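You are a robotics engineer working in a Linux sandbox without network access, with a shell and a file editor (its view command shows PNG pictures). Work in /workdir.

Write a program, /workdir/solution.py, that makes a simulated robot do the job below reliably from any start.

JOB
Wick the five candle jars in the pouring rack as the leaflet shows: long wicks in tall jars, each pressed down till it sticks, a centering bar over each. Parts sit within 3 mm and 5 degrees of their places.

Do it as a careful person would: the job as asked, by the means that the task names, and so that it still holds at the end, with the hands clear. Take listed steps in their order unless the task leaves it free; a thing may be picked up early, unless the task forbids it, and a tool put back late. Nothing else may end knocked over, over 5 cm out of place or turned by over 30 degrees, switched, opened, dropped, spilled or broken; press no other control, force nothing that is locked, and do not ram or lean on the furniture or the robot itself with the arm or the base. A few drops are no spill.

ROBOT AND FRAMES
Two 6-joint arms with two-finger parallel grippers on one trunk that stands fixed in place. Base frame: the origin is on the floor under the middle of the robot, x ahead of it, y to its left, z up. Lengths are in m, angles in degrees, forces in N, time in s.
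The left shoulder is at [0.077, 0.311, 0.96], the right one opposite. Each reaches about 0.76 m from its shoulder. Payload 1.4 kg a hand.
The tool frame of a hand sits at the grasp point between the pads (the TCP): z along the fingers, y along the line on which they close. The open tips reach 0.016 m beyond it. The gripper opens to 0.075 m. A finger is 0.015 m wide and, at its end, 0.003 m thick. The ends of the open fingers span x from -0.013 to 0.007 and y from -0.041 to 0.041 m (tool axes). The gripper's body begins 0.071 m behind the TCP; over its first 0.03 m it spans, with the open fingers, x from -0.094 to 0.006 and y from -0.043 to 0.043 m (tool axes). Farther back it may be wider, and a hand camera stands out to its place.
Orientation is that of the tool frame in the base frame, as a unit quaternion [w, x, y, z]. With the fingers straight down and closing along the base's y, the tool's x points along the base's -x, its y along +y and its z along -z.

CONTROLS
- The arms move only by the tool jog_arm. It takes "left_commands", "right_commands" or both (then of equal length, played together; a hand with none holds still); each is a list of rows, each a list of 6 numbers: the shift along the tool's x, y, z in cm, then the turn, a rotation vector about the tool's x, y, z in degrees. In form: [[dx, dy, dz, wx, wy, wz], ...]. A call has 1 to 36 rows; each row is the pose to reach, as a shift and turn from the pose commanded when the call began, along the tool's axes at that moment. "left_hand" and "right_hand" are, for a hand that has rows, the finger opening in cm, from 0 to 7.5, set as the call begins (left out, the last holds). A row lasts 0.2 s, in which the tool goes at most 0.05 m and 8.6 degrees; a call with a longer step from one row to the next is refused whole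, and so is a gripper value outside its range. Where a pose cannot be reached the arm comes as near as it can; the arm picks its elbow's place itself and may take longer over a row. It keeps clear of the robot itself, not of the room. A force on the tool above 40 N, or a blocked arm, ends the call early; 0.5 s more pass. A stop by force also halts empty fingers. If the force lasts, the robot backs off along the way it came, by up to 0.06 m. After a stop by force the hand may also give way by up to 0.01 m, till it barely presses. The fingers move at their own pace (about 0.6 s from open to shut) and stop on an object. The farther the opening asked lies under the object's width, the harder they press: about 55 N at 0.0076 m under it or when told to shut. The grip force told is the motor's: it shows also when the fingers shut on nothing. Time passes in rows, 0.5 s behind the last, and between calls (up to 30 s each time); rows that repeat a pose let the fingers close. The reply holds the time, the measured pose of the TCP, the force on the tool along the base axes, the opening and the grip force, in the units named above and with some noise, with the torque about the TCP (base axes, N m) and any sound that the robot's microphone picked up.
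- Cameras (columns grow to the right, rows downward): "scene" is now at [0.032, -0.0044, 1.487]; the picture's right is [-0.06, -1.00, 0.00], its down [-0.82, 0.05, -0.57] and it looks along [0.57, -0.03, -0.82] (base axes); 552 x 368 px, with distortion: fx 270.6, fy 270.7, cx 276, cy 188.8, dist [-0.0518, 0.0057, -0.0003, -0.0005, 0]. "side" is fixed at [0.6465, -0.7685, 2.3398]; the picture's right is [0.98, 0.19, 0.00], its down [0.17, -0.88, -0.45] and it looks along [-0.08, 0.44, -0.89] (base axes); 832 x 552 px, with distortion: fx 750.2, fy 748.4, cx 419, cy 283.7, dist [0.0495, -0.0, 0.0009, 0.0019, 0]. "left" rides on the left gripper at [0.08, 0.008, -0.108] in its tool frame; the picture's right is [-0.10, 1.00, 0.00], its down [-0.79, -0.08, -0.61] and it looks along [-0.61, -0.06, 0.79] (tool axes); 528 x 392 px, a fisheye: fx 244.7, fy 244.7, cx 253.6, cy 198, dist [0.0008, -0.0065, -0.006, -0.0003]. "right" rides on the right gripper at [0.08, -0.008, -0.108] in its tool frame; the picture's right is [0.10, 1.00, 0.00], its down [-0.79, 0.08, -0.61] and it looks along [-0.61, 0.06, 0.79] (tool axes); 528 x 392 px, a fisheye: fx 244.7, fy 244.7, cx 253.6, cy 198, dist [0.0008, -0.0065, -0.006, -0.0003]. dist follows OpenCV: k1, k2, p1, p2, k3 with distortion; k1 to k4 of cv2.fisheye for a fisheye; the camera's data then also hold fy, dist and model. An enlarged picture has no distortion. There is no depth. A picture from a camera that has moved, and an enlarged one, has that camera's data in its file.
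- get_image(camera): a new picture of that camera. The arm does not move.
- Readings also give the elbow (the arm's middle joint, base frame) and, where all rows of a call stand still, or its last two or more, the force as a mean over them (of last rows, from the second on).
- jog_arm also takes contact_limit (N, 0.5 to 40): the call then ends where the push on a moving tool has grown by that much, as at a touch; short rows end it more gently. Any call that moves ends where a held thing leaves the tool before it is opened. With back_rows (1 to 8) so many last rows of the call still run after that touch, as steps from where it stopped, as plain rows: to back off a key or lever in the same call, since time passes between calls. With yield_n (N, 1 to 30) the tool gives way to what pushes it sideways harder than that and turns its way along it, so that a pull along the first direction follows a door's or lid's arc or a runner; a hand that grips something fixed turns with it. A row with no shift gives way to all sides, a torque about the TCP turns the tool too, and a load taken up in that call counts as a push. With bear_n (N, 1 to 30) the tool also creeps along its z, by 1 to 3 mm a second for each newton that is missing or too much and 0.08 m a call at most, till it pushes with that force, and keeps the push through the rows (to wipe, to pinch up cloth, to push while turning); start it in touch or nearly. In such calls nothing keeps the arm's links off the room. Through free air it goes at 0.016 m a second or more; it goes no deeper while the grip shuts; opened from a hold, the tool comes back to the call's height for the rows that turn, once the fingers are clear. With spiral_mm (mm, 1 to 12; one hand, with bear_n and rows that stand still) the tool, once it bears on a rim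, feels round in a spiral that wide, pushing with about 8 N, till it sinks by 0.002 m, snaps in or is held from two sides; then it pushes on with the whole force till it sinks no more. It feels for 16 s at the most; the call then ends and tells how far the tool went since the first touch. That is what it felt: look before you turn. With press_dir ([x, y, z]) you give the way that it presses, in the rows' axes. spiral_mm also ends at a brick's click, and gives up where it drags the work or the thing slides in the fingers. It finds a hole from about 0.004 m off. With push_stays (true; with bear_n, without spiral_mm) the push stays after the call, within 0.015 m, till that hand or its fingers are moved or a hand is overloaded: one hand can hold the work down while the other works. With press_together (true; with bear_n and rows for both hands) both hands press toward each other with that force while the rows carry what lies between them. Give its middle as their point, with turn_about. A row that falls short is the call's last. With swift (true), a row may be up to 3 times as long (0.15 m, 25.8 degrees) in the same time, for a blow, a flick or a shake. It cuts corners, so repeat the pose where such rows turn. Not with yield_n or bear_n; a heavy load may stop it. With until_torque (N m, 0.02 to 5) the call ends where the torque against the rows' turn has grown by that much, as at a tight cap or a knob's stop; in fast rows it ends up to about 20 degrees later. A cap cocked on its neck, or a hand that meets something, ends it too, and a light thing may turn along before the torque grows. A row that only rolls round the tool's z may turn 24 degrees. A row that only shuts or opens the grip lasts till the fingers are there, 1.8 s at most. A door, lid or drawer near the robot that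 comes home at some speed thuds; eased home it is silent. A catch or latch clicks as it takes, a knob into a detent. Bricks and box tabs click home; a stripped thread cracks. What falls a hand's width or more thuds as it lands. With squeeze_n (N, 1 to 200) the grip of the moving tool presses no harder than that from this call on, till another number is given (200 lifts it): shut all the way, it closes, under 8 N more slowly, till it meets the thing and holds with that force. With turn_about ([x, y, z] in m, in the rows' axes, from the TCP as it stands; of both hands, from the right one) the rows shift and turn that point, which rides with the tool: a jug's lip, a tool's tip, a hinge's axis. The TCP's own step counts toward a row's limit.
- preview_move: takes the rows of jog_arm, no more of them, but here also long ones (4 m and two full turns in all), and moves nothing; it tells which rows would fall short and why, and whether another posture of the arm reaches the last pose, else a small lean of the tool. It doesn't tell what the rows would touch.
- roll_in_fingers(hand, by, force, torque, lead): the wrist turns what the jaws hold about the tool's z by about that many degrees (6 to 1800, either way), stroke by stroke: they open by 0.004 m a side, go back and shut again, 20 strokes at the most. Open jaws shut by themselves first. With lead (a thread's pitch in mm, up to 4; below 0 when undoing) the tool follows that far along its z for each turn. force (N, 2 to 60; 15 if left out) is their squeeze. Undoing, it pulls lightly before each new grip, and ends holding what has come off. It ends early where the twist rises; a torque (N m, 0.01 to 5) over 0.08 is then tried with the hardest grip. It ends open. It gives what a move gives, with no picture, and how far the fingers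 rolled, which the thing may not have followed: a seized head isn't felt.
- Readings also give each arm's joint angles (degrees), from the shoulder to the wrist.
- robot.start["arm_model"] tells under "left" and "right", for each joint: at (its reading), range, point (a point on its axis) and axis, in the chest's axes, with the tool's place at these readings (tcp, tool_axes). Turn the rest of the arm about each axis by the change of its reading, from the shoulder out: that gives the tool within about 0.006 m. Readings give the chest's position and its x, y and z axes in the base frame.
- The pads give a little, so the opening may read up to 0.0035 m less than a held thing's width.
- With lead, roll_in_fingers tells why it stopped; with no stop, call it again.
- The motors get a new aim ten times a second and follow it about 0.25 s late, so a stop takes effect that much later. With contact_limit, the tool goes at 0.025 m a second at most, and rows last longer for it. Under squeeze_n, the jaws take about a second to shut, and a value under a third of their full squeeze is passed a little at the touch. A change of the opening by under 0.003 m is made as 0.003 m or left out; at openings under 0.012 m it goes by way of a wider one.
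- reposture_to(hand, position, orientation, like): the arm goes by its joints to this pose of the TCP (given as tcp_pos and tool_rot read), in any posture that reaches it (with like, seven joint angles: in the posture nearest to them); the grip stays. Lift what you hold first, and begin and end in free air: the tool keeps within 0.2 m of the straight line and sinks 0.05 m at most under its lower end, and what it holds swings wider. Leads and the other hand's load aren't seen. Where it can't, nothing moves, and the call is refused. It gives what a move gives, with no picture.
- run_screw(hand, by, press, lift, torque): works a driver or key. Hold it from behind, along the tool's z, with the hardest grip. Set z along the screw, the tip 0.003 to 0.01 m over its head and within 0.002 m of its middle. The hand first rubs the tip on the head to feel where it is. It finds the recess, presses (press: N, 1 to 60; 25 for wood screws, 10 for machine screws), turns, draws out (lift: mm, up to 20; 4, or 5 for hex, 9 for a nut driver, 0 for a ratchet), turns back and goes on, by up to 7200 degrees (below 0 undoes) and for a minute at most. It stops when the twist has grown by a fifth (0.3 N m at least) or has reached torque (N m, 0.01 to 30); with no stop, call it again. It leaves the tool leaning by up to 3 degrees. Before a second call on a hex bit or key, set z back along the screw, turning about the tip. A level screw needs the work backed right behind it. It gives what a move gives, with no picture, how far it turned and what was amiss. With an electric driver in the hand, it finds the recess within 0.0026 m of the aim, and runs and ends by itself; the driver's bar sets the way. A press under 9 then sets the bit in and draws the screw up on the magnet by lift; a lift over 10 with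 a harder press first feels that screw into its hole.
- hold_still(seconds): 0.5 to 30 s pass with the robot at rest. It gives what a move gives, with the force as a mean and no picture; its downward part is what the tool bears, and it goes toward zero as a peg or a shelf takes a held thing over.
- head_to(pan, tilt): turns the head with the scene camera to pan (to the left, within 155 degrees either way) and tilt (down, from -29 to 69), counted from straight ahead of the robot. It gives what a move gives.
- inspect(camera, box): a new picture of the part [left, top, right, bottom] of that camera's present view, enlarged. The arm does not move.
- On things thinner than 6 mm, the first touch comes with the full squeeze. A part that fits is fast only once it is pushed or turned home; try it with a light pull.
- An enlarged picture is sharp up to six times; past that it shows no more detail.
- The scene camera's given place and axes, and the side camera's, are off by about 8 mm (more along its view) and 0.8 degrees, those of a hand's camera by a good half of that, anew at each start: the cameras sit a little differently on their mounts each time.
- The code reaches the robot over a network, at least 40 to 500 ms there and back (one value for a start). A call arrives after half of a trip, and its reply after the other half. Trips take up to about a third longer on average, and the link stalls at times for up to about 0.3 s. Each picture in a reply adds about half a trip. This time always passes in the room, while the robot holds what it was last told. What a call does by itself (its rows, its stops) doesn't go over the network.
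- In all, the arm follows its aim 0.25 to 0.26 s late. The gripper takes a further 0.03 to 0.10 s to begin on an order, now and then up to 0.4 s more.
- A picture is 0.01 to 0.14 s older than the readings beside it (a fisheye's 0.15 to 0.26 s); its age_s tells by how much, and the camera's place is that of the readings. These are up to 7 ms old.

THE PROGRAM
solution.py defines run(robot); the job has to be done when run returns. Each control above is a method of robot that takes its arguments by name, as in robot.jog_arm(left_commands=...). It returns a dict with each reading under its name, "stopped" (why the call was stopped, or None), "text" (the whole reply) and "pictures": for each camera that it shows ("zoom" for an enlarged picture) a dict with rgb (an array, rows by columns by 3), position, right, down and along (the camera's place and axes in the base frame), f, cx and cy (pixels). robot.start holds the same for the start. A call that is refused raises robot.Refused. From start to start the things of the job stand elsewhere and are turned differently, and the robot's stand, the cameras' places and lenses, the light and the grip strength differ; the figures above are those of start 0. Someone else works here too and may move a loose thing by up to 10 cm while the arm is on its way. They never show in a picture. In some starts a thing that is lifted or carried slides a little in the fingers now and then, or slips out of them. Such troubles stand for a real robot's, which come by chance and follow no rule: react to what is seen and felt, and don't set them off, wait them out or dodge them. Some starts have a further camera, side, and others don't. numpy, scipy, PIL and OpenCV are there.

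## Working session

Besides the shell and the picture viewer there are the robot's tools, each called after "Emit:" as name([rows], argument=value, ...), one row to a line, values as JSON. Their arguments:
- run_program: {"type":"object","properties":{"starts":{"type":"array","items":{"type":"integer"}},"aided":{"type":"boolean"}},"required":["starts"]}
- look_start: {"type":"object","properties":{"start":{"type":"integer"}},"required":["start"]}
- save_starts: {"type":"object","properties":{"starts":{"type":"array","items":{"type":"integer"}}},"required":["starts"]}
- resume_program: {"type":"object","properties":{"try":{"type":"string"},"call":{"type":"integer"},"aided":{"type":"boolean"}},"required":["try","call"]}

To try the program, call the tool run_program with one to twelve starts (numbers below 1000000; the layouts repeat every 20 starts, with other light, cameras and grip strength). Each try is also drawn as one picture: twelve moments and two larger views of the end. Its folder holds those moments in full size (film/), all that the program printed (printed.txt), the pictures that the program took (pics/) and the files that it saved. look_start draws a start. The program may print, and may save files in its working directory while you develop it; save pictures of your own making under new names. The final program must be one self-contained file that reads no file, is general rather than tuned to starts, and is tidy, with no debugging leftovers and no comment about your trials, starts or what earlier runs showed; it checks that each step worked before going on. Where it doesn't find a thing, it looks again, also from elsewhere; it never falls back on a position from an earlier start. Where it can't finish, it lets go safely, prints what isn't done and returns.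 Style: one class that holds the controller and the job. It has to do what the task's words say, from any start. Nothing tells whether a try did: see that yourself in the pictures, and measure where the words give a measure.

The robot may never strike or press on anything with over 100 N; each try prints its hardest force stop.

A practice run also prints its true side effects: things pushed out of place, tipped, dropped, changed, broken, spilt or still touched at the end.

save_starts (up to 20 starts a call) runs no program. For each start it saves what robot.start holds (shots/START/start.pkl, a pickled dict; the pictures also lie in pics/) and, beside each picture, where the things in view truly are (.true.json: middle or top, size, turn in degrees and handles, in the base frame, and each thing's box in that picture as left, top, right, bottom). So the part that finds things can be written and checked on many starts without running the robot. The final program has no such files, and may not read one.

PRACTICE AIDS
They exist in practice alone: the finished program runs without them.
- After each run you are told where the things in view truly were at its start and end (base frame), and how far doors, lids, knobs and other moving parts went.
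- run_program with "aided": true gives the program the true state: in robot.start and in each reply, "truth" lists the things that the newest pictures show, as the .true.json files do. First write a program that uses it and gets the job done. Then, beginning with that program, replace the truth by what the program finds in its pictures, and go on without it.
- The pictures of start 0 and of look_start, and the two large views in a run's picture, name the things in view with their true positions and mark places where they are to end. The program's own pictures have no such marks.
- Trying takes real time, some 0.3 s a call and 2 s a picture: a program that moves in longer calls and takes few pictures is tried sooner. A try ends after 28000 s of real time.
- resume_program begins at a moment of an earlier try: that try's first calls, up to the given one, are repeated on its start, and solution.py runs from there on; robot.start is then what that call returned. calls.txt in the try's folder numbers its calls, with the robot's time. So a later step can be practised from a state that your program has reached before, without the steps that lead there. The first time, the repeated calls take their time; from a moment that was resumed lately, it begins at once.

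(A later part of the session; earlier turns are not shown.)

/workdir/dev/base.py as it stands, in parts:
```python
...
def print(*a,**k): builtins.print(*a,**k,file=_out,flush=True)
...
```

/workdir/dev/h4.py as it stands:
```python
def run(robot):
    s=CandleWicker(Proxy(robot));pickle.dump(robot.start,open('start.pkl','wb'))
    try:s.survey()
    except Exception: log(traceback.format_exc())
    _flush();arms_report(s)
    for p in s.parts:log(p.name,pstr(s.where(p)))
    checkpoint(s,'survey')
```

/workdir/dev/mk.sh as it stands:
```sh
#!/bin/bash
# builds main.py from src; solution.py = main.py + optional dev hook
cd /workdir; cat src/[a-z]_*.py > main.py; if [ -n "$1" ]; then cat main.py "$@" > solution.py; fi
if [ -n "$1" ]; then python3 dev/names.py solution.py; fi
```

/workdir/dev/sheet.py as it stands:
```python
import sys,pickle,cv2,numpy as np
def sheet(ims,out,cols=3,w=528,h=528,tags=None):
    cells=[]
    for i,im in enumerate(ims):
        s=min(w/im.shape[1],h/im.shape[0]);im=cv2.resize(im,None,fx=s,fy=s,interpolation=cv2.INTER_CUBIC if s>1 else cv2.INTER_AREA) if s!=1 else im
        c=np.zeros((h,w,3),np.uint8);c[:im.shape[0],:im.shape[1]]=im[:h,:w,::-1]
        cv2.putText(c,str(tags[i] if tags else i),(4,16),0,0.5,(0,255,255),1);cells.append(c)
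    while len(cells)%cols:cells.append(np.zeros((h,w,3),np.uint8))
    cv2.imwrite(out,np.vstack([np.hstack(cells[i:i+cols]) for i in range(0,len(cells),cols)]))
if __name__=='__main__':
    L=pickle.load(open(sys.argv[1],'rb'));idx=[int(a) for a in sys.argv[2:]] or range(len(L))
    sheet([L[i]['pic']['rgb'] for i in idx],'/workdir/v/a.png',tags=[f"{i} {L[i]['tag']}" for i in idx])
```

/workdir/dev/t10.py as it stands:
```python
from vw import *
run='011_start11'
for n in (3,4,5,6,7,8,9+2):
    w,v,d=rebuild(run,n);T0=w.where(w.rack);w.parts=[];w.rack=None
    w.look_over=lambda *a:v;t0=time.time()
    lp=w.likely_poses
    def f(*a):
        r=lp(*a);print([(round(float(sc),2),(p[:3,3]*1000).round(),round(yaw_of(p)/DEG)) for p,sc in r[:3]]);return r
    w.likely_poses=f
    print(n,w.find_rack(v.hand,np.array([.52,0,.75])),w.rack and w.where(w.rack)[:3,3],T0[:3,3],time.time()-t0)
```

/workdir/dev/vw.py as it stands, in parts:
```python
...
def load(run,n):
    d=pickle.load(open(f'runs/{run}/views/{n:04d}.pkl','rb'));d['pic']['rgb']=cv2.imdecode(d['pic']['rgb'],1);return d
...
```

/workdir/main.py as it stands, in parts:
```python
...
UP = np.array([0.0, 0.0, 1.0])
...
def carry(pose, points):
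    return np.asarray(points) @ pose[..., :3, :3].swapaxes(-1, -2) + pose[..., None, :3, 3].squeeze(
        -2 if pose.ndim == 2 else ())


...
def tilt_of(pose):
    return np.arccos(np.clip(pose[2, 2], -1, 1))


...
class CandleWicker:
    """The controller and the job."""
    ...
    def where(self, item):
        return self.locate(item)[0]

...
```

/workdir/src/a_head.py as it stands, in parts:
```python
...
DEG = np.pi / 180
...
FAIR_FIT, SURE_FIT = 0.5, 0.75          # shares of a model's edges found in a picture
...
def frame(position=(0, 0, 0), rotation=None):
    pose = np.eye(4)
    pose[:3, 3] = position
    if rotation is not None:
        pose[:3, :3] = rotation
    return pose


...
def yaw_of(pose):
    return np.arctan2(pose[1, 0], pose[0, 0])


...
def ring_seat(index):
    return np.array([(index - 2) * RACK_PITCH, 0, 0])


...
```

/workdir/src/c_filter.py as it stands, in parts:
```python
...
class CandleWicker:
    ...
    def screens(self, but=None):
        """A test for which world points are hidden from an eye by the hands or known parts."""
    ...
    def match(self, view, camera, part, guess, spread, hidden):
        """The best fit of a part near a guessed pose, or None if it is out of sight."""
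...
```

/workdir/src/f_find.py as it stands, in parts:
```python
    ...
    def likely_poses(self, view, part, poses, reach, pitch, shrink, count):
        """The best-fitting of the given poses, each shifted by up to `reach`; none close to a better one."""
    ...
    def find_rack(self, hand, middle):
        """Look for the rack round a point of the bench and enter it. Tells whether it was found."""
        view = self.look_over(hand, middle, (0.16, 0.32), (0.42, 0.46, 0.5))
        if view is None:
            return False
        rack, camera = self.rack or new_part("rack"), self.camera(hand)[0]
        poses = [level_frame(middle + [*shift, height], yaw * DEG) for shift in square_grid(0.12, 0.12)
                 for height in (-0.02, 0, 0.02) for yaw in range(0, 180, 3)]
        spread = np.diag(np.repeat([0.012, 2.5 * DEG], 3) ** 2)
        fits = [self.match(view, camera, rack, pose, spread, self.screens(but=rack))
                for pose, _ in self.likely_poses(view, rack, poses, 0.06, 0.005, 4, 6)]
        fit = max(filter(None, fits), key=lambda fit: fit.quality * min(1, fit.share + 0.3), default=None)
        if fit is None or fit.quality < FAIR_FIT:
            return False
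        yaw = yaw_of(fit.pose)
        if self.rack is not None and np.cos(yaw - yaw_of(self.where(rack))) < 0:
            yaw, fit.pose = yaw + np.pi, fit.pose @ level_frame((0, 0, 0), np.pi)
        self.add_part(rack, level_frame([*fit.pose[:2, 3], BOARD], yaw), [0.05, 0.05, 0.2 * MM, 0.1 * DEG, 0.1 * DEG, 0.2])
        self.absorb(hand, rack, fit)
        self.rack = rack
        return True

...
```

```bash
cd /workdir && export OMP_NUM_THREADS=1 && python3 - <<'EOF'
p='src/f_find.py';s=open(p).read()
old=s[s.index("        spread = np.diag(np.repeat([0.012, 2.5 * DEG], 3) ** 2)\n"):s.index("        yaw = yaw_of(fit.pose)\n")]
new='''        spread = np.diag(np.repeat([0.012, 2.5 * DEG], 3) ** 2)

        def best_fit(guesses):
            fits = [self.match(view, camera, rack, pose, spread, self.screens(but=rack)) for pose in guesses]
            return max(filter(None, fits), key=lambda fit: fit.quality * min(1, fit.share + 0.3), default=None)

        fit = best_fit(pose for pose, _ in self.likely_poses(view, rack, poses, 0.06, 0.005, 4, 5))
        if fit is not None:     # the rings all look alike: try it shifted by whole rings as well
            fit = best_fit(fit.pose @ frame(ring_seat(index)) for index in range(5))
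        if fit is None or fit.quality < FAIR_FIT:
            return False
'''
s=s.replace(old,new);open(p,'w').write(s)
EOF
bash dev/mk.sh dev/log.py dev/h4.py; python3 dev/t10.py
```

```text
no attr press_wick 1655
[(0.61, array([510., 105., 750.]), 84), (0.56, array([ 475., -130.,  750.]), 81), (0.56, array([500.,  25., 750.]), 84)]
3 True [0.48 0.02 0.75] [0.49 0.02 0.75] 13.908724546432495
[(0.65, array([485.,  30., 750.]), 81), (0.63, array([495., 105., 750.]), 81), (0.55, array([ 450., -125.,  750.]), 81)]
4 True [0.49 0.03 0.75] [0.49 0.02 0.75] 8.472838878631592
[(0.72, array([480., -65., 750.]), 81), (0.69, array([490.,  15., 750.]), 81), (0.69, array([480., -65., 730.]), 81)]
5 True [0.49 0.02 0.75] [0.49 0.02 0.75] 10.10106611251831
[(0.65, array([490.,  20., 750.]), 81), (0.59, array([475., -60., 750.]), 81), (0.56, array([505.,  20., 730.]), 84)]
6 True [0.49 0.02 0.75] [0.49 0.02 0.75] 11.49831485748291
[(0.75, array([490.,  20., 750.]), 81), (0.72, array([ 465., -135.,  750.]), 81), (0.66, array([ 470., -140.,  730.]), 81)]
7 True [0.49 0.02 0.75] [0.49 0.02 0.75] 9.4006028175354
[(0.7, array([500.,  95., 750.]), 81), (0.68, array([490.,  20., 750.]), 81), (0.6, array([490.,  75., 770.]), 81)]
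8 True [0.49 0.02 0.75] [0.49 0.02 0.75] 11.21223759651184
[(0.64, array([510.,  90., 770.]), 78), (0.57, array([495.,  15., 770.]), 81), (0.55, array([470., -60., 770.]), 81)]
11 True [0.48 0.02 0.75] [0.49 0.02 0.75] 12.49372124671936
```

Emit:
run_program(starts=[0,4,7,10,16,17], aided=true)

```text
start 0: the program ran to its end; ended at 346 s after 135 calls; force stops 0; side effects: none; picture: runs/012_start0/film.png
truly, at the start (base frame, m): pouring rack middle [0.555, -0.067, 0.76], turned -112.0 degrees; short candle jar middle [0.535, 0.378, 0.763], turned -145.0 degrees; centering bar middle [0.591, -0.361, 0.757], turned 127.0 degrees; tall candle jar middle [0.681, 0.294, 0.779], turned -68.0 degrees; centering bar middle [0.361, -0.279, 0.756], turned 24.0 degrees; short candle jar middle [0.456, 0.196, 0.774], turned -131.0 degrees; centering bar middle [0.472, -0.382, 0.757], turned 162.0 degrees; tall candle jar middle [0.305, 0.158, 0.779], turned 50.0 degrees; centering bar middle [0.352, -0.355, 0.756], turned 142.0 degrees; short candle jar middle [0.568, 0.291, 0.774], turned -165.0 degrees; centering bar middle [0.339, 0.077, 0.756], turned -110.0 degrees; short wick middle [0.405, 0.12, 0.787], turned -90.0 degrees; long wick middle [0.405, -0.045, 0.796], turned -90.0 degrees; short wick middle [0.405, 0.065, 0.787], turned -90.0 degrees; long wick middle [0.405, -0.1, 0.796], turned -90.0 degrees; short wick middle [0.405, 0.01, 0.787], turned -90.0 degrees
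truly, at the end (base frame, m): pouring rack middle [0.555, -0.067, 0.76], turned -112.0 degrees; short candle jar middle [0.535, 0.378, 0.763], turned -145.0 degrees; centering bar middle [0.591, -0.361, 0.757], turned 127.0 degrees; tall candle jar middle [0.681, 0.294, 0.779], turned -68.0 degrees; centering bar middle [0.361, -0.279, 0.756], turned 24.0 degrees; short candle jar middle [0.456, 0.196, 0.774], turned -131.0 degrees; centering bar middle [0.472, -0.382, 0.757], turned 162.0 degrees; tall candle jar middle [0.305, 0.158, 0.779], turned 50.0 degrees; centering bar middle [0.352, -0.355, 0.756], turned 142.0 degrees; short candle jar middle [0.568, 0.291, 0.774], turned -165.0 degrees; centering bar middle [0.339, 0.077, 0.756], turned -110.0 degrees; short wick middle [0.405, 0.12, 0.787], turned -90.0 degrees; long wick middle [0.405, -0.045, 0.796], turned -90.0 degrees; short wick middle [0.405, 0.065, 0.787], turned -90.0 degrees; long wick middle [0.405, -0.1, 0.796], turned -90.0 degrees; short wick middle [0.405, 0.01, 0.787], turned -90.0 degrees

start 4: the program ran to its end; ended at 324 s after 128 calls; force stops 0; side effects: none; picture: runs/012_start4/film.png
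truly, at the start (base frame, m): pouring rack middle [0.495, 0.07, 0.76], turned -90.0 degrees; short candle jar middle [0.586, 0.467, 0.77], turned 34.0 degrees; centering bar middle [0.497, -0.259, 0.757], turned -18.0 degrees; tall candle jar middle [0.256, 0.424, 0.779], turned -128.0 degrees; centering bar middle [0.493, -0.184, 0.757], turned -115.0 degrees; short candle jar middle [0.511, 0.348, 0.774], turned -91.0 degrees; centering bar middle [0.414, -0.256, 0.757], turned -172.0 degrees; tall candle jar middle [0.286, 0.202, 0.783], turned -10.0 degrees; centering bar middle [0.361, -0.176, 0.756], turned -84.0 degrees; short candle jar middle [0.371, 0.435, 0.774], turned 6.0 degrees; centering bar middle [0.27, 0.071, 0.752], turned 115.0 degrees; short wick middle [0.355, 0.22, 0.787], turned -90.0 degrees; long wick middle [0.355, 0.055, 0.796], turned -90.0 degrees; short wick middle [0.355, 0.165, 0.787], turned -90.0 degrees; long wick middle [0.355, 0.0, 0.796], turned -90.0 degrees; short wick middle [0.355, 0.11, 0.787], turned -90.0 degrees
truly, at the end (base frame, m): pouring rack middle [0.495, 0.07, 0.76], turned -90.0 degrees; short candle jar middle [0.586, 0.467, 0.77], turned 34.0 degrees; centering bar middle [0.497, -0.259, 0.757], turned -18.0 degrees; tall candle jar middle [0.256, 0.424, 0.779], turned -128.0 degrees; centering bar middle [0.493, -0.184, 0.757], turned -115.0 degrees; short candle jar middle [0.511, 0.348, 0.774], turned -91.0 degrees; centering bar middle [0.414, -0.256, 0.757], turned -172.0 degrees; tall candle jar middle [0.286, 0.202, 0.783], turned -10.0 degrees; centering bar middle [0.361, -0.176, 0.756], turned -84.0 degrees; short candle jar middle [0.371, 0.435, 0.774], turned 6.0 degrees; centering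 bar middle [0.27, 0.071, 0.752], turned 115.0 degrees; short wick middle [0.355, 0.22, 0.787], turned -90.0 degrees; long wick middle [0.355, 0.055, 0.796], turned -90.0 degrees; short wick middle [0.355, 0.165, 0.787], turned -90.0 degrees; long wick middle [0.355, 0.0, 0.796], turned -90.0 degrees; short wick middle [0.355, 0.11, 0.787], turned -90.0 degrees

start 7: the program ran to its end; ended at 313 s after 124 calls; force stops 0; side effects: none; picture: runs/012_start7/film.png
truly, at the start (base frame, m): pouring rack middle [0.574, -0.112, 0.761], turned 101.0 degrees; short candle jar middle [0.642, 0.281, 0.775], turned 95.0 degrees; centering bar middle [0.538, -0.378, 0.757], turned 11.0 degrees; tall candle jar middle [0.552, 0.32, 0.778], turned -30.0 degrees; centering bar middle [0.347, -0.342, 0.756], turned -176.0 degrees; short candle jar middle [0.517, 0.184, 0.774], turned -157.0 degrees; centering bar middle [0.529, -0.434, 0.757], turned -139.0 degrees; tall candle jar middle [0.421, 0.151, 0.783], turned 176.0 degrees; centering bar middle [0.458, -0.372, 0.757], turned -26.0 degrees; short candle jar middle [0.339, 0.258, 0.774], turned 26.0 degrees; centering bar middle [0.289, 0.054, 0.746], turned 96.0 degrees; short wick middle [0.405, 0.07, 0.787], turned -90.0 degrees; long wick middle [0.405, -0.095, 0.796], turned -90.0 degrees; short wick middle [0.405, 0.015, 0.787], turned -90.0 degrees; long wick middle [0.405, -0.15, 0.796], turned -90.0 degrees; short wick middle [0.405, -0.04, 0.787], turned -90.0 degrees
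truly, at the end (base frame, m): pouring rack middle [0.574, -0.112, 0.761], turned 101.0 degrees; short candle jar middle [0.642, 0.281, 0.775], turned 95.0 degrees; centering bar middle [0.538, -0.378, 0.757], turned 11.0 degrees; tall candle jar middle [0.552, 0.32, 0.778], turned -30.0 degrees; centering bar middle [0.347, -0.342, 0.756], turned -176.0 degrees; short candle jar middle [0.517, 0.184, 0.774], turned -157.0 degrees; centering bar middle [0.529, -0.434, 0.757], turned -139.0 degrees; tall candle jar middle [0.421, 0.151, 0.783], turned 176.0 degrees; centering bar middle [0.458, -0.372, 0.757], turned -26.0 degrees; short candle jar middle [0.339, 0.258, 0.774], turned 26.0 degrees; centering bar middle [0.289, 0.054, 0.746], turned 96.0 degrees; short wick middle [0.405, 0.07, 0.787], turned -90.0 degrees; long wick middle [0.405, -0.095, 0.796], turned -90.0 degrees; short wick middle [0.405, 0.015, 0.787], turned -90.0 degrees; long wick middle [0.405, -0.15, 0.796], turned -90.0 degrees; short wick middle [0.405, -0.04, 0.787], turned -90.0 degrees

start 10: the program ran to its end; ended at 82 s after 34 calls; force stops 0; side effects: none; picture: runs/012_start10/film.png
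truly, at the start (base frame, m): pouring rack middle [0.445, -0.03, 0.76], turned -90.0 degrees; short candle jar middle [0.52, 0.273, 0.775], turned -4.0 degrees; centering bar middle [0.509, -0.351, 0.757], turned 116.0 degrees; tall candle jar middle [0.454, 0.374, 0.778], turned 43.0 degrees; centering bar middle [0.46, -0.268, 0.757], turned -135.0 degrees; short candle jar middle [0.208, 0.188, 0.77], turned -103.0 degrees; centering bar middle [0.37, -0.32, 0.757], turned -90.0 degrees; tall candle jar middle [0.247, 0.068, 0.783], turned 81.0 degrees; centering bar middle [0.263, -0.326, 0.756], turned -163.0 degrees; short candle jar middle [0.236, 0.347, 0.774], turned -15.0 degrees; centering bar middle [0.378, 0.12, 0.757], turned 79.0 degrees; short wick middle [0.305, 0.12, 0.787], turned -90.0 degrees; long wick middle [0.305, -0.045, 0.796], turned -90.0 degrees; short wick middle [0.305, 0.065, 0.787], turned -90.0 degrees; long wick middle [0.305, -0.1, 0.796], turned -90.0 degrees; short wick middle [0.305, 0.01, 0.787], turned -90.0 degrees
truly, at the end (base frame, m): pouring rack middle [0.445, -0.03, 0.76], turned -90.0 degrees; short candle jar middle [0.52, 0.273, 0.775], turned -4.0 degrees; centering bar middle [0.509, -0.351, 0.757], turned 116.0 degrees; tall candle jar middle [0.454, 0.374, 0.778], turned 43.0 degrees; centering bar middle [0.46, -0.268, 0.757], turned -135.0 degrees; short candle jar middle [0.208, 0.188, 0.77], turned -103.0 degrees; centering bar middle [0.37, -0.32, 0.757], turned -90.0 degrees; tall candle jar middle [0.247, 0.068, 0.783], turned 81.0 degrees; centering bar middle [0.263, -0.326, 0.756], turned -163.0 degrees; short candle jar middle [0.236, 0.347, 0.774], turned -15.0 degrees; centering bar middle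 [0.378, 0.12, 0.757], turned 79.0 degrees; short wick middle [0.305, 0.12, 0.787], turned -90.0 degrees; long wick middle [0.305, -0.045, 0.796], turned -90.0 degrees; short wick middle [0.305, 0.065, 0.787], turned -90.0 degrees; long wick middle [0.305, -0.1, 0.796], turned -90.0 degrees; short wick middle [0.305, 0.01, 0.787], turned -90.0 degrees

start 16: the program ran to its end; ended at 316 s after 133 calls; force stops 0; side effects: none; picture: runs/012_start16/film.png
truly, at the start (base frame, m): pouring rack middle [0.595, 0.02, 0.76], turned -90.0 degrees; short candle jar middle [0.658, 0.415, 0.77], turned -57.0 degrees; centering bar middle [0.663, -0.223, 0.757], turned 37.0 degrees; tall candle jar middle [0.468, 0.35, 0.783], turned 170.0 degrees; centering bar middle [0.42, -0.299, 0.756], turned -89.0 degrees; short candle jar middle [0.681, 0.029, 0.775], turned 125.0 degrees; centering bar middle [0.625, -0.303, 0.757], turned 21.0 degrees; tall candle jar middle [0.482, 0.269, 0.783], turned -139.0 degrees; centering bar middle [0.554, -0.237, 0.757], turned -122.0 degrees; short candle jar middle [0.46, 0.438, 0.763], turned 47.0 degrees; centering bar middle [0.414, -0.021, 0.756], turned 71.0 degrees; short wick middle [0.455, 0.17, 0.787], turned -90.0 degrees; long wick middle [0.455, 0.005, 0.796], turned -90.0 degrees; short wick middle [0.455, 0.115, 0.787], turned -90.0 degrees; long wick middle [0.455, -0.05, 0.796], turned -90.0 degrees; short wick middle [0.455, 0.06, 0.787], turned -90.0 degrees
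truly, at the end (base frame, m): pouring rack middle [0.595, 0.02, 0.76], turned -90.0 degrees; short candle jar middle [0.658, 0.415, 0.77], turned -57.0 degrees; centering bar middle [0.663, -0.223, 0.757], turned 37.0 degrees; tall candle jar middle [0.468, 0.35, 0.783], turned 170.0 degrees; centering bar middle [0.42, -0.299, 0.756], turned -89.0 degrees; short candle jar middle [0.681, 0.029, 0.775], turned 125.0 degrees; centering bar middle [0.625, -0.303, 0.757], turned 21.0 degrees; tall candle jar middle [0.482, 0.269, 0.783], turned -139.0 degrees; centering bar middle [0.554, -0.237, 0.757], turned -122.0 degrees; short candle jar middle [0.46, 0.438, 0.763], turned 47.0 degrees; centering bar middle [0.414, -0.021, 0.756], turned 71.0 degrees; short wick middle [0.455, 0.17, 0.787], turned -90.0 degrees; long wick middle [0.455, 0.005, 0.796], turned -90.0 degrees; short wick middle [0.455, 0.115, 0.787], turned -90.0 degrees; long wick middle [0.455, -0.05, 0.796], turned -90.0 degrees; short wick middle [0.455, 0.06, 0.787], turned -90.0 degrees

start 17: the program ran to its end; ended at 322 s after 133 calls; force stops 0; side effects: none; picture: runs/012_start17/film.png
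truly, at the start (base frame, m): pouring rack middle [0.445, -0.13, 0.76], turned -90.0 degrees; short candle jar middle [0.502, 0.235, 0.775], turned -45.0 degrees; centering bar middle [0.485, -0.378, 0.757], turned 30.0 degrees; tall candle jar middle [0.269, 0.301, 0.772], turned 87.0 degrees; centering bar middle [0.253, -0.365, 0.756], turned -90.0 degrees; short candle jar middle [0.423, 0.121, 0.774], turned 67.0 degrees; centering bar middle [0.504, -0.466, 0.757], turned 102.0 degrees; tall candle jar middle [0.238, -0.197, 0.783], turned -124.0 degrees; centering bar middle [0.389, -0.387, 0.757], turned 164.0 degrees; short candle jar middle [0.357, 0.29, 0.763], turned -46.0 degrees; centering bar middle [0.276, -0.498, 0.756], turned -28.0 degrees; short wick middle [0.305, 0.02, 0.787], turned -90.0 degrees; long wick middle [0.305, -0.145, 0.796], turned -90.0 degrees; short wick middle [0.305, -0.035, 0.787], turned -90.0 degrees; long wick middle [0.305, -0.2, 0.796], turned -90.0 degrees; short wick middle [0.305, -0.09, 0.787], turned -90.0 degrees
truly, at the end (base frame, m): pouring rack middle [0.445, -0.13, 0.76], turned -90.0 degrees; short candle jar middle [0.502, 0.235, 0.775], turned -45.0 degrees; centering bar middle [0.485, -0.378, 0.757], turned 30.0 degrees; tall candle jar middle [0.269, 0.301, 0.772], turned 87.0 degrees; centering bar middle [0.253, -0.365, 0.756], turned -90.0 degrees; short candle jar middle [0.423, 0.121, 0.774], turned 67.0 degrees; centering bar middle [0.504, -0.466, 0.757], turned 102.0 degrees; tall candle jar middle [0.238, -0.197, 0.783], turned -124.0 degrees; centering bar middle [0.389, -0.387, 0.757], turned 164.0 degrees; short candle jar middle [0.357, 0.29, 0.763], turned -46.0 degrees; centering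 bar middle [0.276, -0.498, 0.756], turned -28.0 degrees; short wick middle [0.305, 0.02, 0.787], turned -90.0 degrees; long wick middle [0.305, -0.145, 0.796], turned -90.0 degrees; short wick middle [0.305, -0.035, 0.787], turned -90.0 degrees; long wick middle [0.305, -0.2, 0.796], turned -90.0 degrees; short wick middle [0.305, -0.09, 0.787], turned -90.0 degrees
```

```bash
cd /workdir && cat > dev/cmp.py <<'EOF'
import sys,pickle,json,glob;sys.path[:0]=['dev','.']
from main import *
np.set_printoptions(precision=1,suppress=True,linewidth=200)
def truth(s):
    T={}
    for f in glob.glob(f'shots/{s%20}/pics/*.true.json'):
        for t in json.load(open(f))['things']:T[(t['name'],tuple(t['centre']))]=t
    return list(T.values())
if __name__=='__main__':
  for run in sys.argv[1:]:
    s=int(run.split('start')[1]);d,_,n=pickle.load(open(f'runs/{run}/ck_survey.pkl','rb'));w=CandleWicker.__new__(CandleWicker);w.__dict__.update(d)
    T=truth(s);used=set();print('==',run,len(w.parts));errs=[]
    for p in w.parts:
        P=w.where(p);c=carry(P,UP*p.height/2)
        if p.kind=='board':
            wk=[t['centre'] for t in T if 'wick' in t['name']];print('  board',(c[:2]-[wk[0][0]+.083,np.mean([x[1] for x in wk])-.04])*1000,round(yaw_of(P)/DEG,1));continue
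        i=np.argmin([np.linalg.norm(c-t['centre']) for t in T]);t=T[i];e=(c-t['centre'])*1000
        ok=p.kind in t['name'] and (p.size is None or (p.size=='short')==('short' in t['name'])) and np.linalg.norm(e)<20 and i not in used
        if ok:used.add(i);errs.append(e)
        if not ok or abs(tilt_of(P)/DEG-t['tilt'])>2 or p.lost or getattr(p,'belief',1)<.7 or np.linalg.norm(e-errs[0])>5:print('  ','ok ' if ok else 'BAD',p.name,c*1000,'err',e,'tilt',round(tilt_of(P)/DEG),t['tilt'],t['name'],'lost' if p.lost else '',round(getattr(p,'belief',0),2))
    if errs:print('   mean err',np.mean(errs,0),'sd',np.std(errs,0))
    for i,t in enumerate(T):
        if i not in used:print('   MISSED',t['name'],t['centre'],t['tilt'])
EOF
python3 dev/cmp.py 012_start{0,4,7,10,16,17}; grep -h "FIND_\|Error\|Trouble" runs/012_*/out.txt; tail -30 runs/012_start10/out.txt
```

```text
== 012_start0 20
  board [-8.7 -6.4] -1.0
   BAD short wick [ 399.5 -106.4  786.5] err [-5.5 -6.4 -9.5] tilt 0 0 long wick  0.72
   ok  tall wick [400.3 -51.2 795.4] err [-4.7 -6.2 -0.6] tilt 0 0 long wick  0.68
   ok  short wick [401.    3.9 787.3] err [-4.  -6.1  0.3] tilt 0 0 short wick  0.69
   BAD tall jar [ 329.3 -378.6  778.6] err [-22.7 -23.6  22.6] tilt 83 0 centering bar  0.64
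   BAD tall jar [ 449.8 -451.6  757.2] err [-22.2 -69.6   0.2] tilt 97 0 centering bar  0.67
   BAD short wick [ 308.6 -380.2  750.5] err [-43.4 -25.2  -5.5] tilt 97 0 centering bar  0.64
   BAD tall jar [705.6  56.4 771.4] err [150.6 123.4  11.4] tilt 89 0 pouring rack  0.64
   ok  short jar [569.2 282.3 774.1] err [ 1.2 -8.7  0.1] tilt 0 0 short candle jar  0.81
   ok  tall jar [686.3 283.7 775.2] err [  5.3 -10.3  -3.8] tilt 19 17 tall candle jar  0.73
   ok  short jar [539.7 369.5 759.8] err [ 4.7 -8.5 -3.2] tilt 4 0 short candle jar  0.73
   ok  tall jar [303.8 154.2 779. ] err [-1.2 -3.8  0. ] tilt 23 23 tall candle jar  0.63
   ok  bar [336.6  72.9 756.4] err [-2.4 -4.1  0.4] tilt 0 0 centering bar  0.82
   mean err [-2.9 -6.9 -0.5] sd [4.5 1.9 1.3]
   MISSED centering bar [0.352, -0.355, 0.756] 0
   MISSED long wick [0.405, -0.1, 0.796] 0
== 012_start4 18
  board [-9.   0.1] 0.0
   ok  bar [ 406.1 -257.8  756.7] err [-7.9 -1.8 -0.3] tilt 0 0 centering bar  0.65
   BAD short jar [ 305.9 -342.1  770.6] err [-108.1  -86.1   13.6] tilt 74 0 centering bar  0.64
   BAD tall jar [ 652.1 -182.9  760.5] err [159.1   1.1   3.5] tilt 94 0 centering bar  0.66
   BAD tall jar [ 656.7 -318.3  765.6] err [159.7 -59.3   8.6] tilt 90 0 centering bar lost 0.61
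   BAD tall jar [ 544.8 -275.9  777.5] err [ 47.8 -16.9  20.5] tilt 83 0 centering bar lost 0.62
   BAD bar [ 707.8 -199.6  747.1] err [214.8 -15.6  -9.9] tilt 6 0 centering bar  0.63
   ok  tall jar [253.  424.1 781.1] err [-3.   0.1  2.1] tilt 25 26 tall candle jar  0.66
   ok  short jar [367.3 433.9 774.8] err [-3.7 -1.1  0.8] tilt 179 0 short candle jar  0.62
   mean err [-5.1 -1.3  0.2] sd [1.8 0.7 0.8]
   MISSED tall candle jar [0.286, 0.202, 0.783] 0
   MISSED centering bar [0.27, 0.071, 0.752] 15
   MISSED short wick [0.355, 0.22, 0.787] 0
   MISSED long wick [0.355, 0.0, 0.796] 0
== 012_start7 22
  board [0.9 9.4] 1.0
   ok  bar [ 542.4 -372.1  756.5] err [ 4.4  5.9 -0.5] tilt 0 0 centering bar  0.63
   BAD tall jar [ 427.7 -415.8  781.7] err [-30.3 -43.8  24.7] tilt 80 0 centering bar  0.63
   BAD tall jar [ 337.2 -419.   778.7] err [ -9.8 -77.   22.7] tilt 82 0 centering bar  0.6
   BAD short jar [ 690.5 -322.8  775. ] err [152.5  55.2  18. ] tilt 74 0 centering bar  0.66
   BAD short jar [ 766.9 -277.1  788. ] err [228.9 100.9  31. ] tilt 106 0 centering bar  0.68
   BAD tall jar [699.5  25.8 767.1] err [125.5 137.8   6.1] tilt 89 0 pouring rack  0.72
   ok  short jar [638.3 289.4 773.8] err [-3.7  8.4 -1.2] tilt 0 0 short candle jar  0.8
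   ok  tall jar [548.  328.7 775.7] err [-4.   8.7 -2.3] tilt 20 19 tall candle jar  0.73
   ok  short jar [335.3 262.3 774. ] err [-3.7  4.3 -0. ] tilt 0 0 short candle jar  0.78
   ok  tall jar [419.4 156.  780.2] err [-1.6  5.  -2.8] tilt 178 0 tall candle jar  0.71
   ok  bar [288.3  58.3 746.1] err [-0.7  4.3  0.1] tilt 179 180 centering bar  0.7
   mean err [ 0.1  5.5 -0.5] sd [2.9 1.4 0.9]
== 012_start10 1
   mean err [-6.8  0.1  0. ] sd [0. 0. 0.]
   MISSED short candle jar [0.52, 0.273, 0.775] 0
   MISSED centering bar [0.509, -0.351, 0.757] 0
   MISSED tall candle jar [0.454, 0.374, 0.778] 16
   MISSED centering bar [0.46, -0.268, 0.757] 0
   MISSED short candle jar [0.208, 0.188, 0.77] 22
   MISSED centering bar [0.37, -0.32, 0.757] 0
   MISSED tall candle jar [0.247, 0.068, 0.783] 0
   MISSED centering bar [0.263, -0.326, 0.756] 0
   MISSED short candle jar [0.236, 0.347, 0.774] 0
   MISSED centering bar [0.378, 0.12, 0.757] 0
   MISSED short wick [0.305, 0.12, 0.787] 0
   MISSED long wick [0.305, -0.045, 0.796] 0
   MISSED short wick [0.305, 0.065, 0.787] 0
   MISSED long wick [0.305, -0.1, 0.796] 0
   MISSED short wick [0.305, 0.01, 0.787] 0
== 012_start16 20
  board [-12.5  -6.2] -1.0
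   ok  bar [ 538.5 -245.8  756.4] err [-15.5  -8.8  -0.6] tilt 0 0 centering bar  0.82
   BAD tall wick [443.3  54.1 795.8] err [-11.7  -5.9   8.8] tilt 3 0 short wick  0.67
   BAD short wick [443.4 -56.6 787.1] err [-11.6  -6.6  -8.9] tilt 0 0 long wick  0.7
   BAD short jar [342.1   8.1 751.7] err [-71.9  29.1  -4.3] tilt 110 0 centering bar  0.62
   ok  bar [ 403.  -304.5  756.5] err [-17.   -5.5   0.5] tilt 0 0 centering bar  0.81
   BAD tall jar [ 368.4 -329.   783.3] err [-51.6 -30.   27.3] tilt 82 0 centering bar  0.63
   BAD short jar [ 715.2 -239.1  781.6] err [ 52.2 -16.1  24.6] tilt 74 0 centering bar  0.7
   ok  bar [ 608.1 -313.1  756.5] err [-16.9 -10.1  -0.5] tilt 0 0 centering bar  0.83
   ok  bar [ 647.8 -234.   756.5] err [-15.2 -11.   -0.5] tilt 0 0 centering bar  0.75
   ok  short jar [670.2  19.1 771.4] err [-10.8  -9.9  -3.6] tilt 180 0 short candle jar  0.74
   ok  short jar [656.5 405.  771.4] err [ -1.5 -10.    1.4] tilt 21 22 short candle jar  0.86
   ok  short jar [459.2 431.4 763.6] err [-0.8 -6.6  0.6] tilt 0 0 short candle jar  0.73
   ok  tall jar [478.5 262.1 782.9] err [-3.5 -6.9 -0.1] tilt 178 0 tall candle jar  0.65
   ok  tall jar [465.2 343.  782.9] err [-2.8 -7.  -0.1] tilt 0 0 tall candle jar  0.69
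   ok  short wick [449.2 109.3 787. ] err [-5.8 -5.7  0. ] tilt 0 0 short wick  0.78
   ok  short wick [450.2 164.6 787.1] err [-4.8 -5.4  0.1] tilt 0 0 short wick  0.68
   mean err [-8.8 -7.7 -0.2] sd [5.6 2.  1.1]
   MISSED long wick [0.455, -0.05, 0.796] 0
   MISSED short wick [0.455, 0.06, 0.787] 0
== 012_start17 14
  board [4.7 2.9] 0.0
   BAD short wick [ 309.9 -199.1  787.2] err [ 4.9  0.9 -8.8] tilt 0 0 long wick  0.77
   ok  short jar [429.1 121.3 775. ] err [6.1 0.3 1. ] tilt 180 0 short candle jar  0.82
   ok  short jar [508.3 235.3 775.9] err [6.3 0.3 0.9] tilt 179 0 short candle jar  0.75
   ok  short jar [368.8 294.4 756.7] err [11.8  4.4 -6.3] tilt 4 0 short candle jar  0.67
   ok  tall jar [277.3 303.2 771.2] err [ 8.3  2.2 -0.8] tilt 180 0 tall candle jar  0.65
   BAD tall jar [ 226.3 -176.7  784.1] err [-11.7  20.3   1.1] tilt 79 0 tall candle jar  0.64
   ok  short wick [310.5 -34.4 787. ] err [5.5 0.6 0. ] tilt 0 0 short wick  0.69
   mean err [ 5.8  0.9 -0.6] sd [2.3 1.3 1.9]
   MISSED tall candle jar [0.238, -0.197, 0.783] 0
   MISSED centering bar [0.276, -0.498, 0.756] 0
   MISSED short wick [0.305, 0.02, 0.787] 0
   MISSED long wick [0.305, -0.145, 0.796] 0
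   MISSED long wick [0.305, -0.2, 0.796] 0
    FIND_RACK True (533.1 -74.0 750.0) t0.0 y63.3 [32s]
    FIND_BOARD True 1.3048087884540016 (479.3 -36.4 750.0) t0.0 y-1.0 [105s]
    FIND_RACK True (452.3 -19.6 750.0) t0.0 y91.3 [29s]
    raise Trouble(f"there is no free way for the {hand} hand")
<run_path>.Trouble: there is no free way for the right hand
    FIND_RACK True (560.7 38.8 750.0) t0.0 y92.9 [33s]
    FIND_BOARD True 1.4380887150764465 (525.5 13.8 750.0) t0.0 y-1.0 [92s]
    FIND_RACK True (462.6 -136.4 750.0) t0.0 y87.9 [28s]
    FIND_BOARD True 1.1839105784893036 (392.7 -127.1 750.0) t0.0 y0.0 [112s]
    FIND_RACK True (470.0 74.6 750.0) t0.0 y90.5 [31s]
    FIND_BOARD True 1.2382235486015136 (429.0 70.1 750.0) t0.0 y0.0 [105s]
    FIND_RACK True (564.1 -124.2 750.0) t0.0 y103.1 [34s]
    FIND_BOARD True 1.3934697931112066 (488.9 -70.6 750.0) t0.0 y1.0 [92s]
                                                                                                                             ~~~^^^^^^^^^^
  File "solution.py", line 1526, in study_rack
    self.travel(hand, tools[best])
    ~~~~~~~~~~~^^^^^^^^^^^^^^^^^^^
  File "solution.py", line 1677, in <lambda>
    old=getattr(CandleWicker,name);setattr(CandleWicker,name,lambda s,*a,**k:f(old,s,*a,**k))
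                                                                             ~^^^^^^^^^^^^^^
  File "solution.py", line 1711, in _
    log(f"  {name}",*[x if isinstance(x,(str,int)) else getattr(x,'name','') for x in a],f'[{time.time()-_t0:.0f}s]');return old(s,*a,**k)
                                                                                                                             ~~~^^^^^^^^^^
  File "solution.py", line 1161, in travel
    self.park(OTHER[hand])
    ~~~~~~~~~^^^^^^^^^^^^^
  File "solution.py", line 1677, in <lambda>
    old=getattr(CandleWicker,name);setattr(CandleWicker,name,lambda s,*a,**k:f(old,s,*a,**k))
                                                                             ~^^^^^^^^^^^^^^
  File "solution.py", line 1711, in _
    log(f"  {name}",*[x if isinstance(x,(str,int)) else getattr(x,'name','') for x in a],f'[{time.time()-_t0:.0f}s]');return old(s,*a,**k)
                                                                                                                             ~~~^^^^^^^^^^
  File "solution.py", line 1185, in park
    self.run_legs(hand, self.plan_path(hand, goal))
                        ~~~~~~~~~~~~~~^^^^^^^^^^^^
  File "solution.py", line 1154, in plan_path
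    raise Trouble(f"there is no free way for the {hand} hand")
<run_path>.Trouble: there is no free way for the right hand

left [ 0.12 -0.8  -0.15 -1.76  2.66 -1.05  2.2  -2.03  5.49  6.5 ] [-15.21  -5.11  -0.59] [ 0.04 -0.06 -0.01] [-0.   -0.04  0.  ] [ 3.01 -1.7  -6.37  0.1   0.7   0.08]
right [-0.39 -0.47  1.1   5.72  1.3   0.4   1.8  -2.15  4.36  6.08] [15.55  7.89 -6.01] [-0.34 -0.77 -0.04] [ 0.53 -0.07  0.23] [-1.92 -1.95  6.63 -0.61 -0.01 -0.19]
rack (438.2 -29.9 750.0) t0.1 y89.1
CHECKPOINT survey call 34
```

```bash
cd /workdir && export OMP_NUM_THREADS=1; grep -n "look_over\|ENTER\|view " runs/012_start0/out.txt | head -90; cat > dev/tiles.py <<'EOF'
from vw import *
import glob
ims=[];tags=[]
for run in sys.argv[1:]:
    for f in sorted(glob.glob(f'runs/{run}/views/*.pkl')):
        n=int(f[-8:-4]);d=load(run,n)
        if d['note'] is not None and n>18:ims.append(d['pic']['rgb']);tags.append(f'{run[4:]} {n}')
sheet(ims,'v/a.png',4,500,500,tags=tags)
EOF
python3 dev/tiles.py 012_start0
```

```text
2:    view 1 left f795 grain 0.015
5:    view 2 left f500 grain 0.019
8:    view 3 right f786 grain 0.014
11:    view 4 right f532 grain 0.016
19:    view 5 right f123 grain 0.025
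20:  look_over right (520.0 0.0 750.0) 
25:    view 6 right f623 grain 0.015
31:    view 7 right f347 grain 0.013
35:    view 8 right f454 grain 0.018
39:    view 9 right f298 grain 0.015
43:    view 10 right f415 grain 0.010
47:    view 11 right f298 grain 0.014
52:    view 12 left f536 grain 0.021
58:    view 13 left f349 grain 0.012
62:    view 14 left f365 grain 0.017
66:    view 15 left f349 grain 0.019
70:    view 16 left f296 grain 0.012
74:    view 17 left f343 grain 0.016
78:    view 18 right f255 grain 0.022
79:  look_over right (489.3 -314.4 750.0) 
82:    view 19 left f164 grain 0.026
83:  look_over left (489.3 165.6 750.0) 
87:    view 20 right f365 grain 0.018
88:  look_over right (362.4 -144.4 750.0) 
90:    view 21 right f1421 grain 0.008
91:    ENTER short wick 0.72 (400.8 -106.2 750.0) t0.2 y-174.7
92:    view 22 right f1391 grain 0.008
93:    ENTER tall wick 0.68 (400.3 -51.2 749.8) t0.4 y36.3
94:    view 23 right f1330 grain 0.008
95:    ENTER short wick 0.69 (401.9 4.6 750.0) t0.2 y177.3
96:    view 24 right f1034 grain 0.009
97:    ENTER bar 0.81 (353.9 -285.9 750.1) t0.0 y24.0
98:    view 25 right f1106 grain 0.008
99:    view 26 right f1026 grain 0.011
100:    view 27 right f907 grain 0.014
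101:    view 28 right f768 grain 0.022
102:    view 29 right f1020 grain 0.012
105:    view 30 right f365 grain 0.017
106:  look_over right (358.5 -364.3 750.0) 
111:    view 31 right f1210 grain 0.008
112:    ENTER tall jar 0.64 (330.1 -346.5 776.3) t82.9 y89.4
113:    view 32 right f1442 grain 0.008
114:    ENTER bar 0.75 (463.2 -389.8 750.1) t0.1 y160.8
115:    view 33 right f1364 grain 0.008
116:    ENTER tall jar 0.67 (446.8 -484.2 765.5) t97.2 y89.1
117:    view 34 right f1447 grain 0.008
118:    ENTER short jar 0.68 (481.4 -443.3 752.6) t39.9 y176.5
119:    view 35 right f1102 grain 0.008
120:    ENTER short wick 0.64 (306.4 -417.6 755.8) t97.1 y85.8
121:    view 36 right f1341 grain 0.008
122:    view 37 right f1030 grain 0.010
123:    view 38 right f1240 grain 0.008
124:    view 39 right f1030 grain 0.010
127:    view 40 right f365 grain 0.012
128:  look_over right (588.5 -368.3 750.0) 
133:    view 41 right f940 grain 0.008
135:    view 42 right f1425 grain 0.008
136:    view 43 right f1509 grain 0.008
137:    ENTER short jar 0.65 (738.2 -328.7 762.8) t89.5 y89.2
138:    view 44 right f1253 grain 0.008
139:    ENTER bar 0.78 (581.2 -370.5 750.0) t0.0 y126.6
140:    view 45 right f1413 grain 0.008
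141:    view 46 right f1449 grain 0.008
142:    view 47 right f1475 grain 0.008
143:    view 48 right f1507 grain 0.008
144:    view 49 right f991 grain 0.008
145:    view 50 right f1046 grain 0.008
146:    view 51 right f1047 grain 0.008
147:    view 52 right f1432 grain 0.008
148:    view 53 right f1198 grain 0.008
151:    view 54 right f363 grain 0.015
152:  look_over right (592.3 -148.4 750.0) 
158:    view 55 right f1034 grain 0.009
161:    view 56 right f1371 grain 0.008
162:    ENTER short jar 0.72 (737.1 -236.0 764.2) t88.3 y-88.0
163:    view 57 right f1169 grain 0.008
164:    view 58 right f1369 grain 0.008
165:    view 59 right f1211 grain 0.008
166:    view 60 right f1281 grain 0.008
167:    view 61 right f1127 grain 0.009
168:    view 62 right f1447 grain 0.008
169:    view 63 right f1512 grain 0.008
172:    view 64 left f257 grain 0.014
173:  look_over left (596.2 71.6 750.0) 
178:    view 65 left f854 grain 0.010
181:    view 66 left f1140 grain 0.008
183:    view 67 left f1466 grain 0.008
184:    ENTER tall jar 0.64 (704.4 23.6 764.0) t88.0 y-87.9
185:    view 68 left f718 grain 0.008
186:    ENTER short jar 0.82 (455.7 189.1 750.1) t0.2 y-139.5
```

View /workdir/v/a.png

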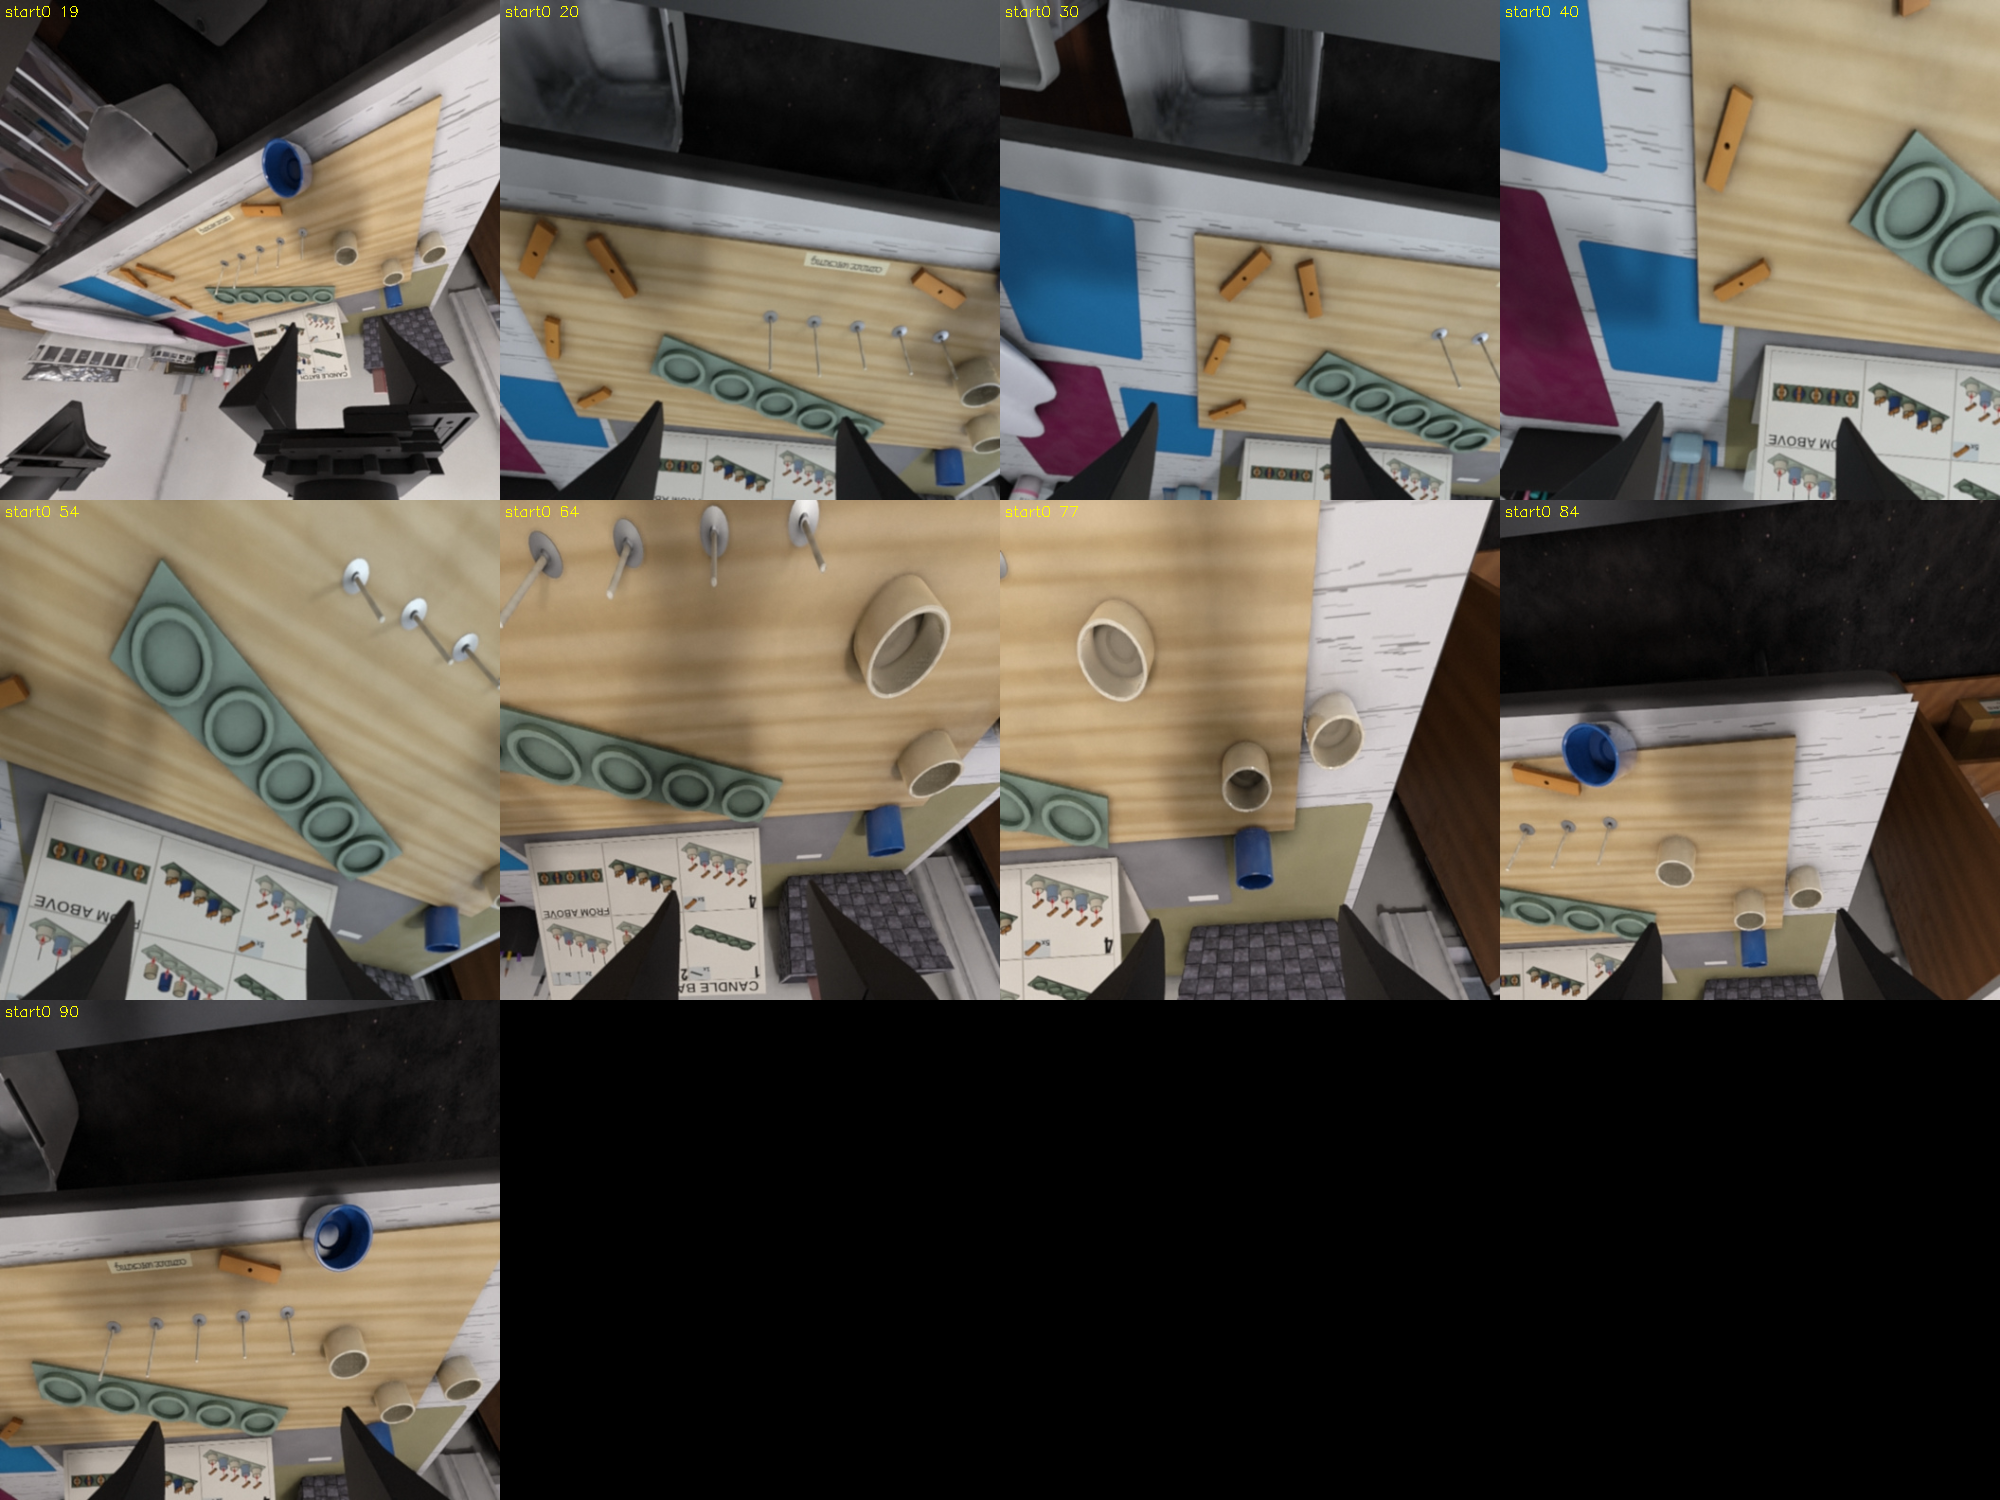

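```bash
cd /workdir && export OMP_NUM_THREADS=1; cat > dev/crops.py <<'EOF'
import sys,pickle,json,glob;sys.path[:0]=['dev','.']
import cv2,numpy as np
from sheet import sheet
ims=[];tags=[]
for s in range(20):
    best={}
    for f in glob.glob(f'shots/{s}/pics/*.true.json'):
        im=cv2.imread(f.replace('.true.json','.png'))[...,::-1]
        for t in json.load(open(f))['things']:
            b=t['box'];a=(b[2]-b[0])*(b[3]-b[1])
            if a>best.get(t['name'],(0,))[0]:best[t['name']]=(a,im[max(b[1]-4,0):b[3]+4,max(b[0]-4,0):b[2]+4])
    for n in('pouring rack','short candle jar','tall candle jar','centering bar','long wick'):
        ims.append(best[n][1] if n in best else np.zeros((9,9,3),np.uint8));tags.append(s)
sheet(ims,'v/a.png',15,120,120,tags=tags)
EOF
python3 dev/crops.py
```

```text
Traceback (most recent call last):
  File "/workdir/dev/crops.py", line 10, in <module>
    b=t['box'];a=(b[2]-b[0])*(b[3]-b[1])
      ~^^^^^^^
KeyError: 'box'
```

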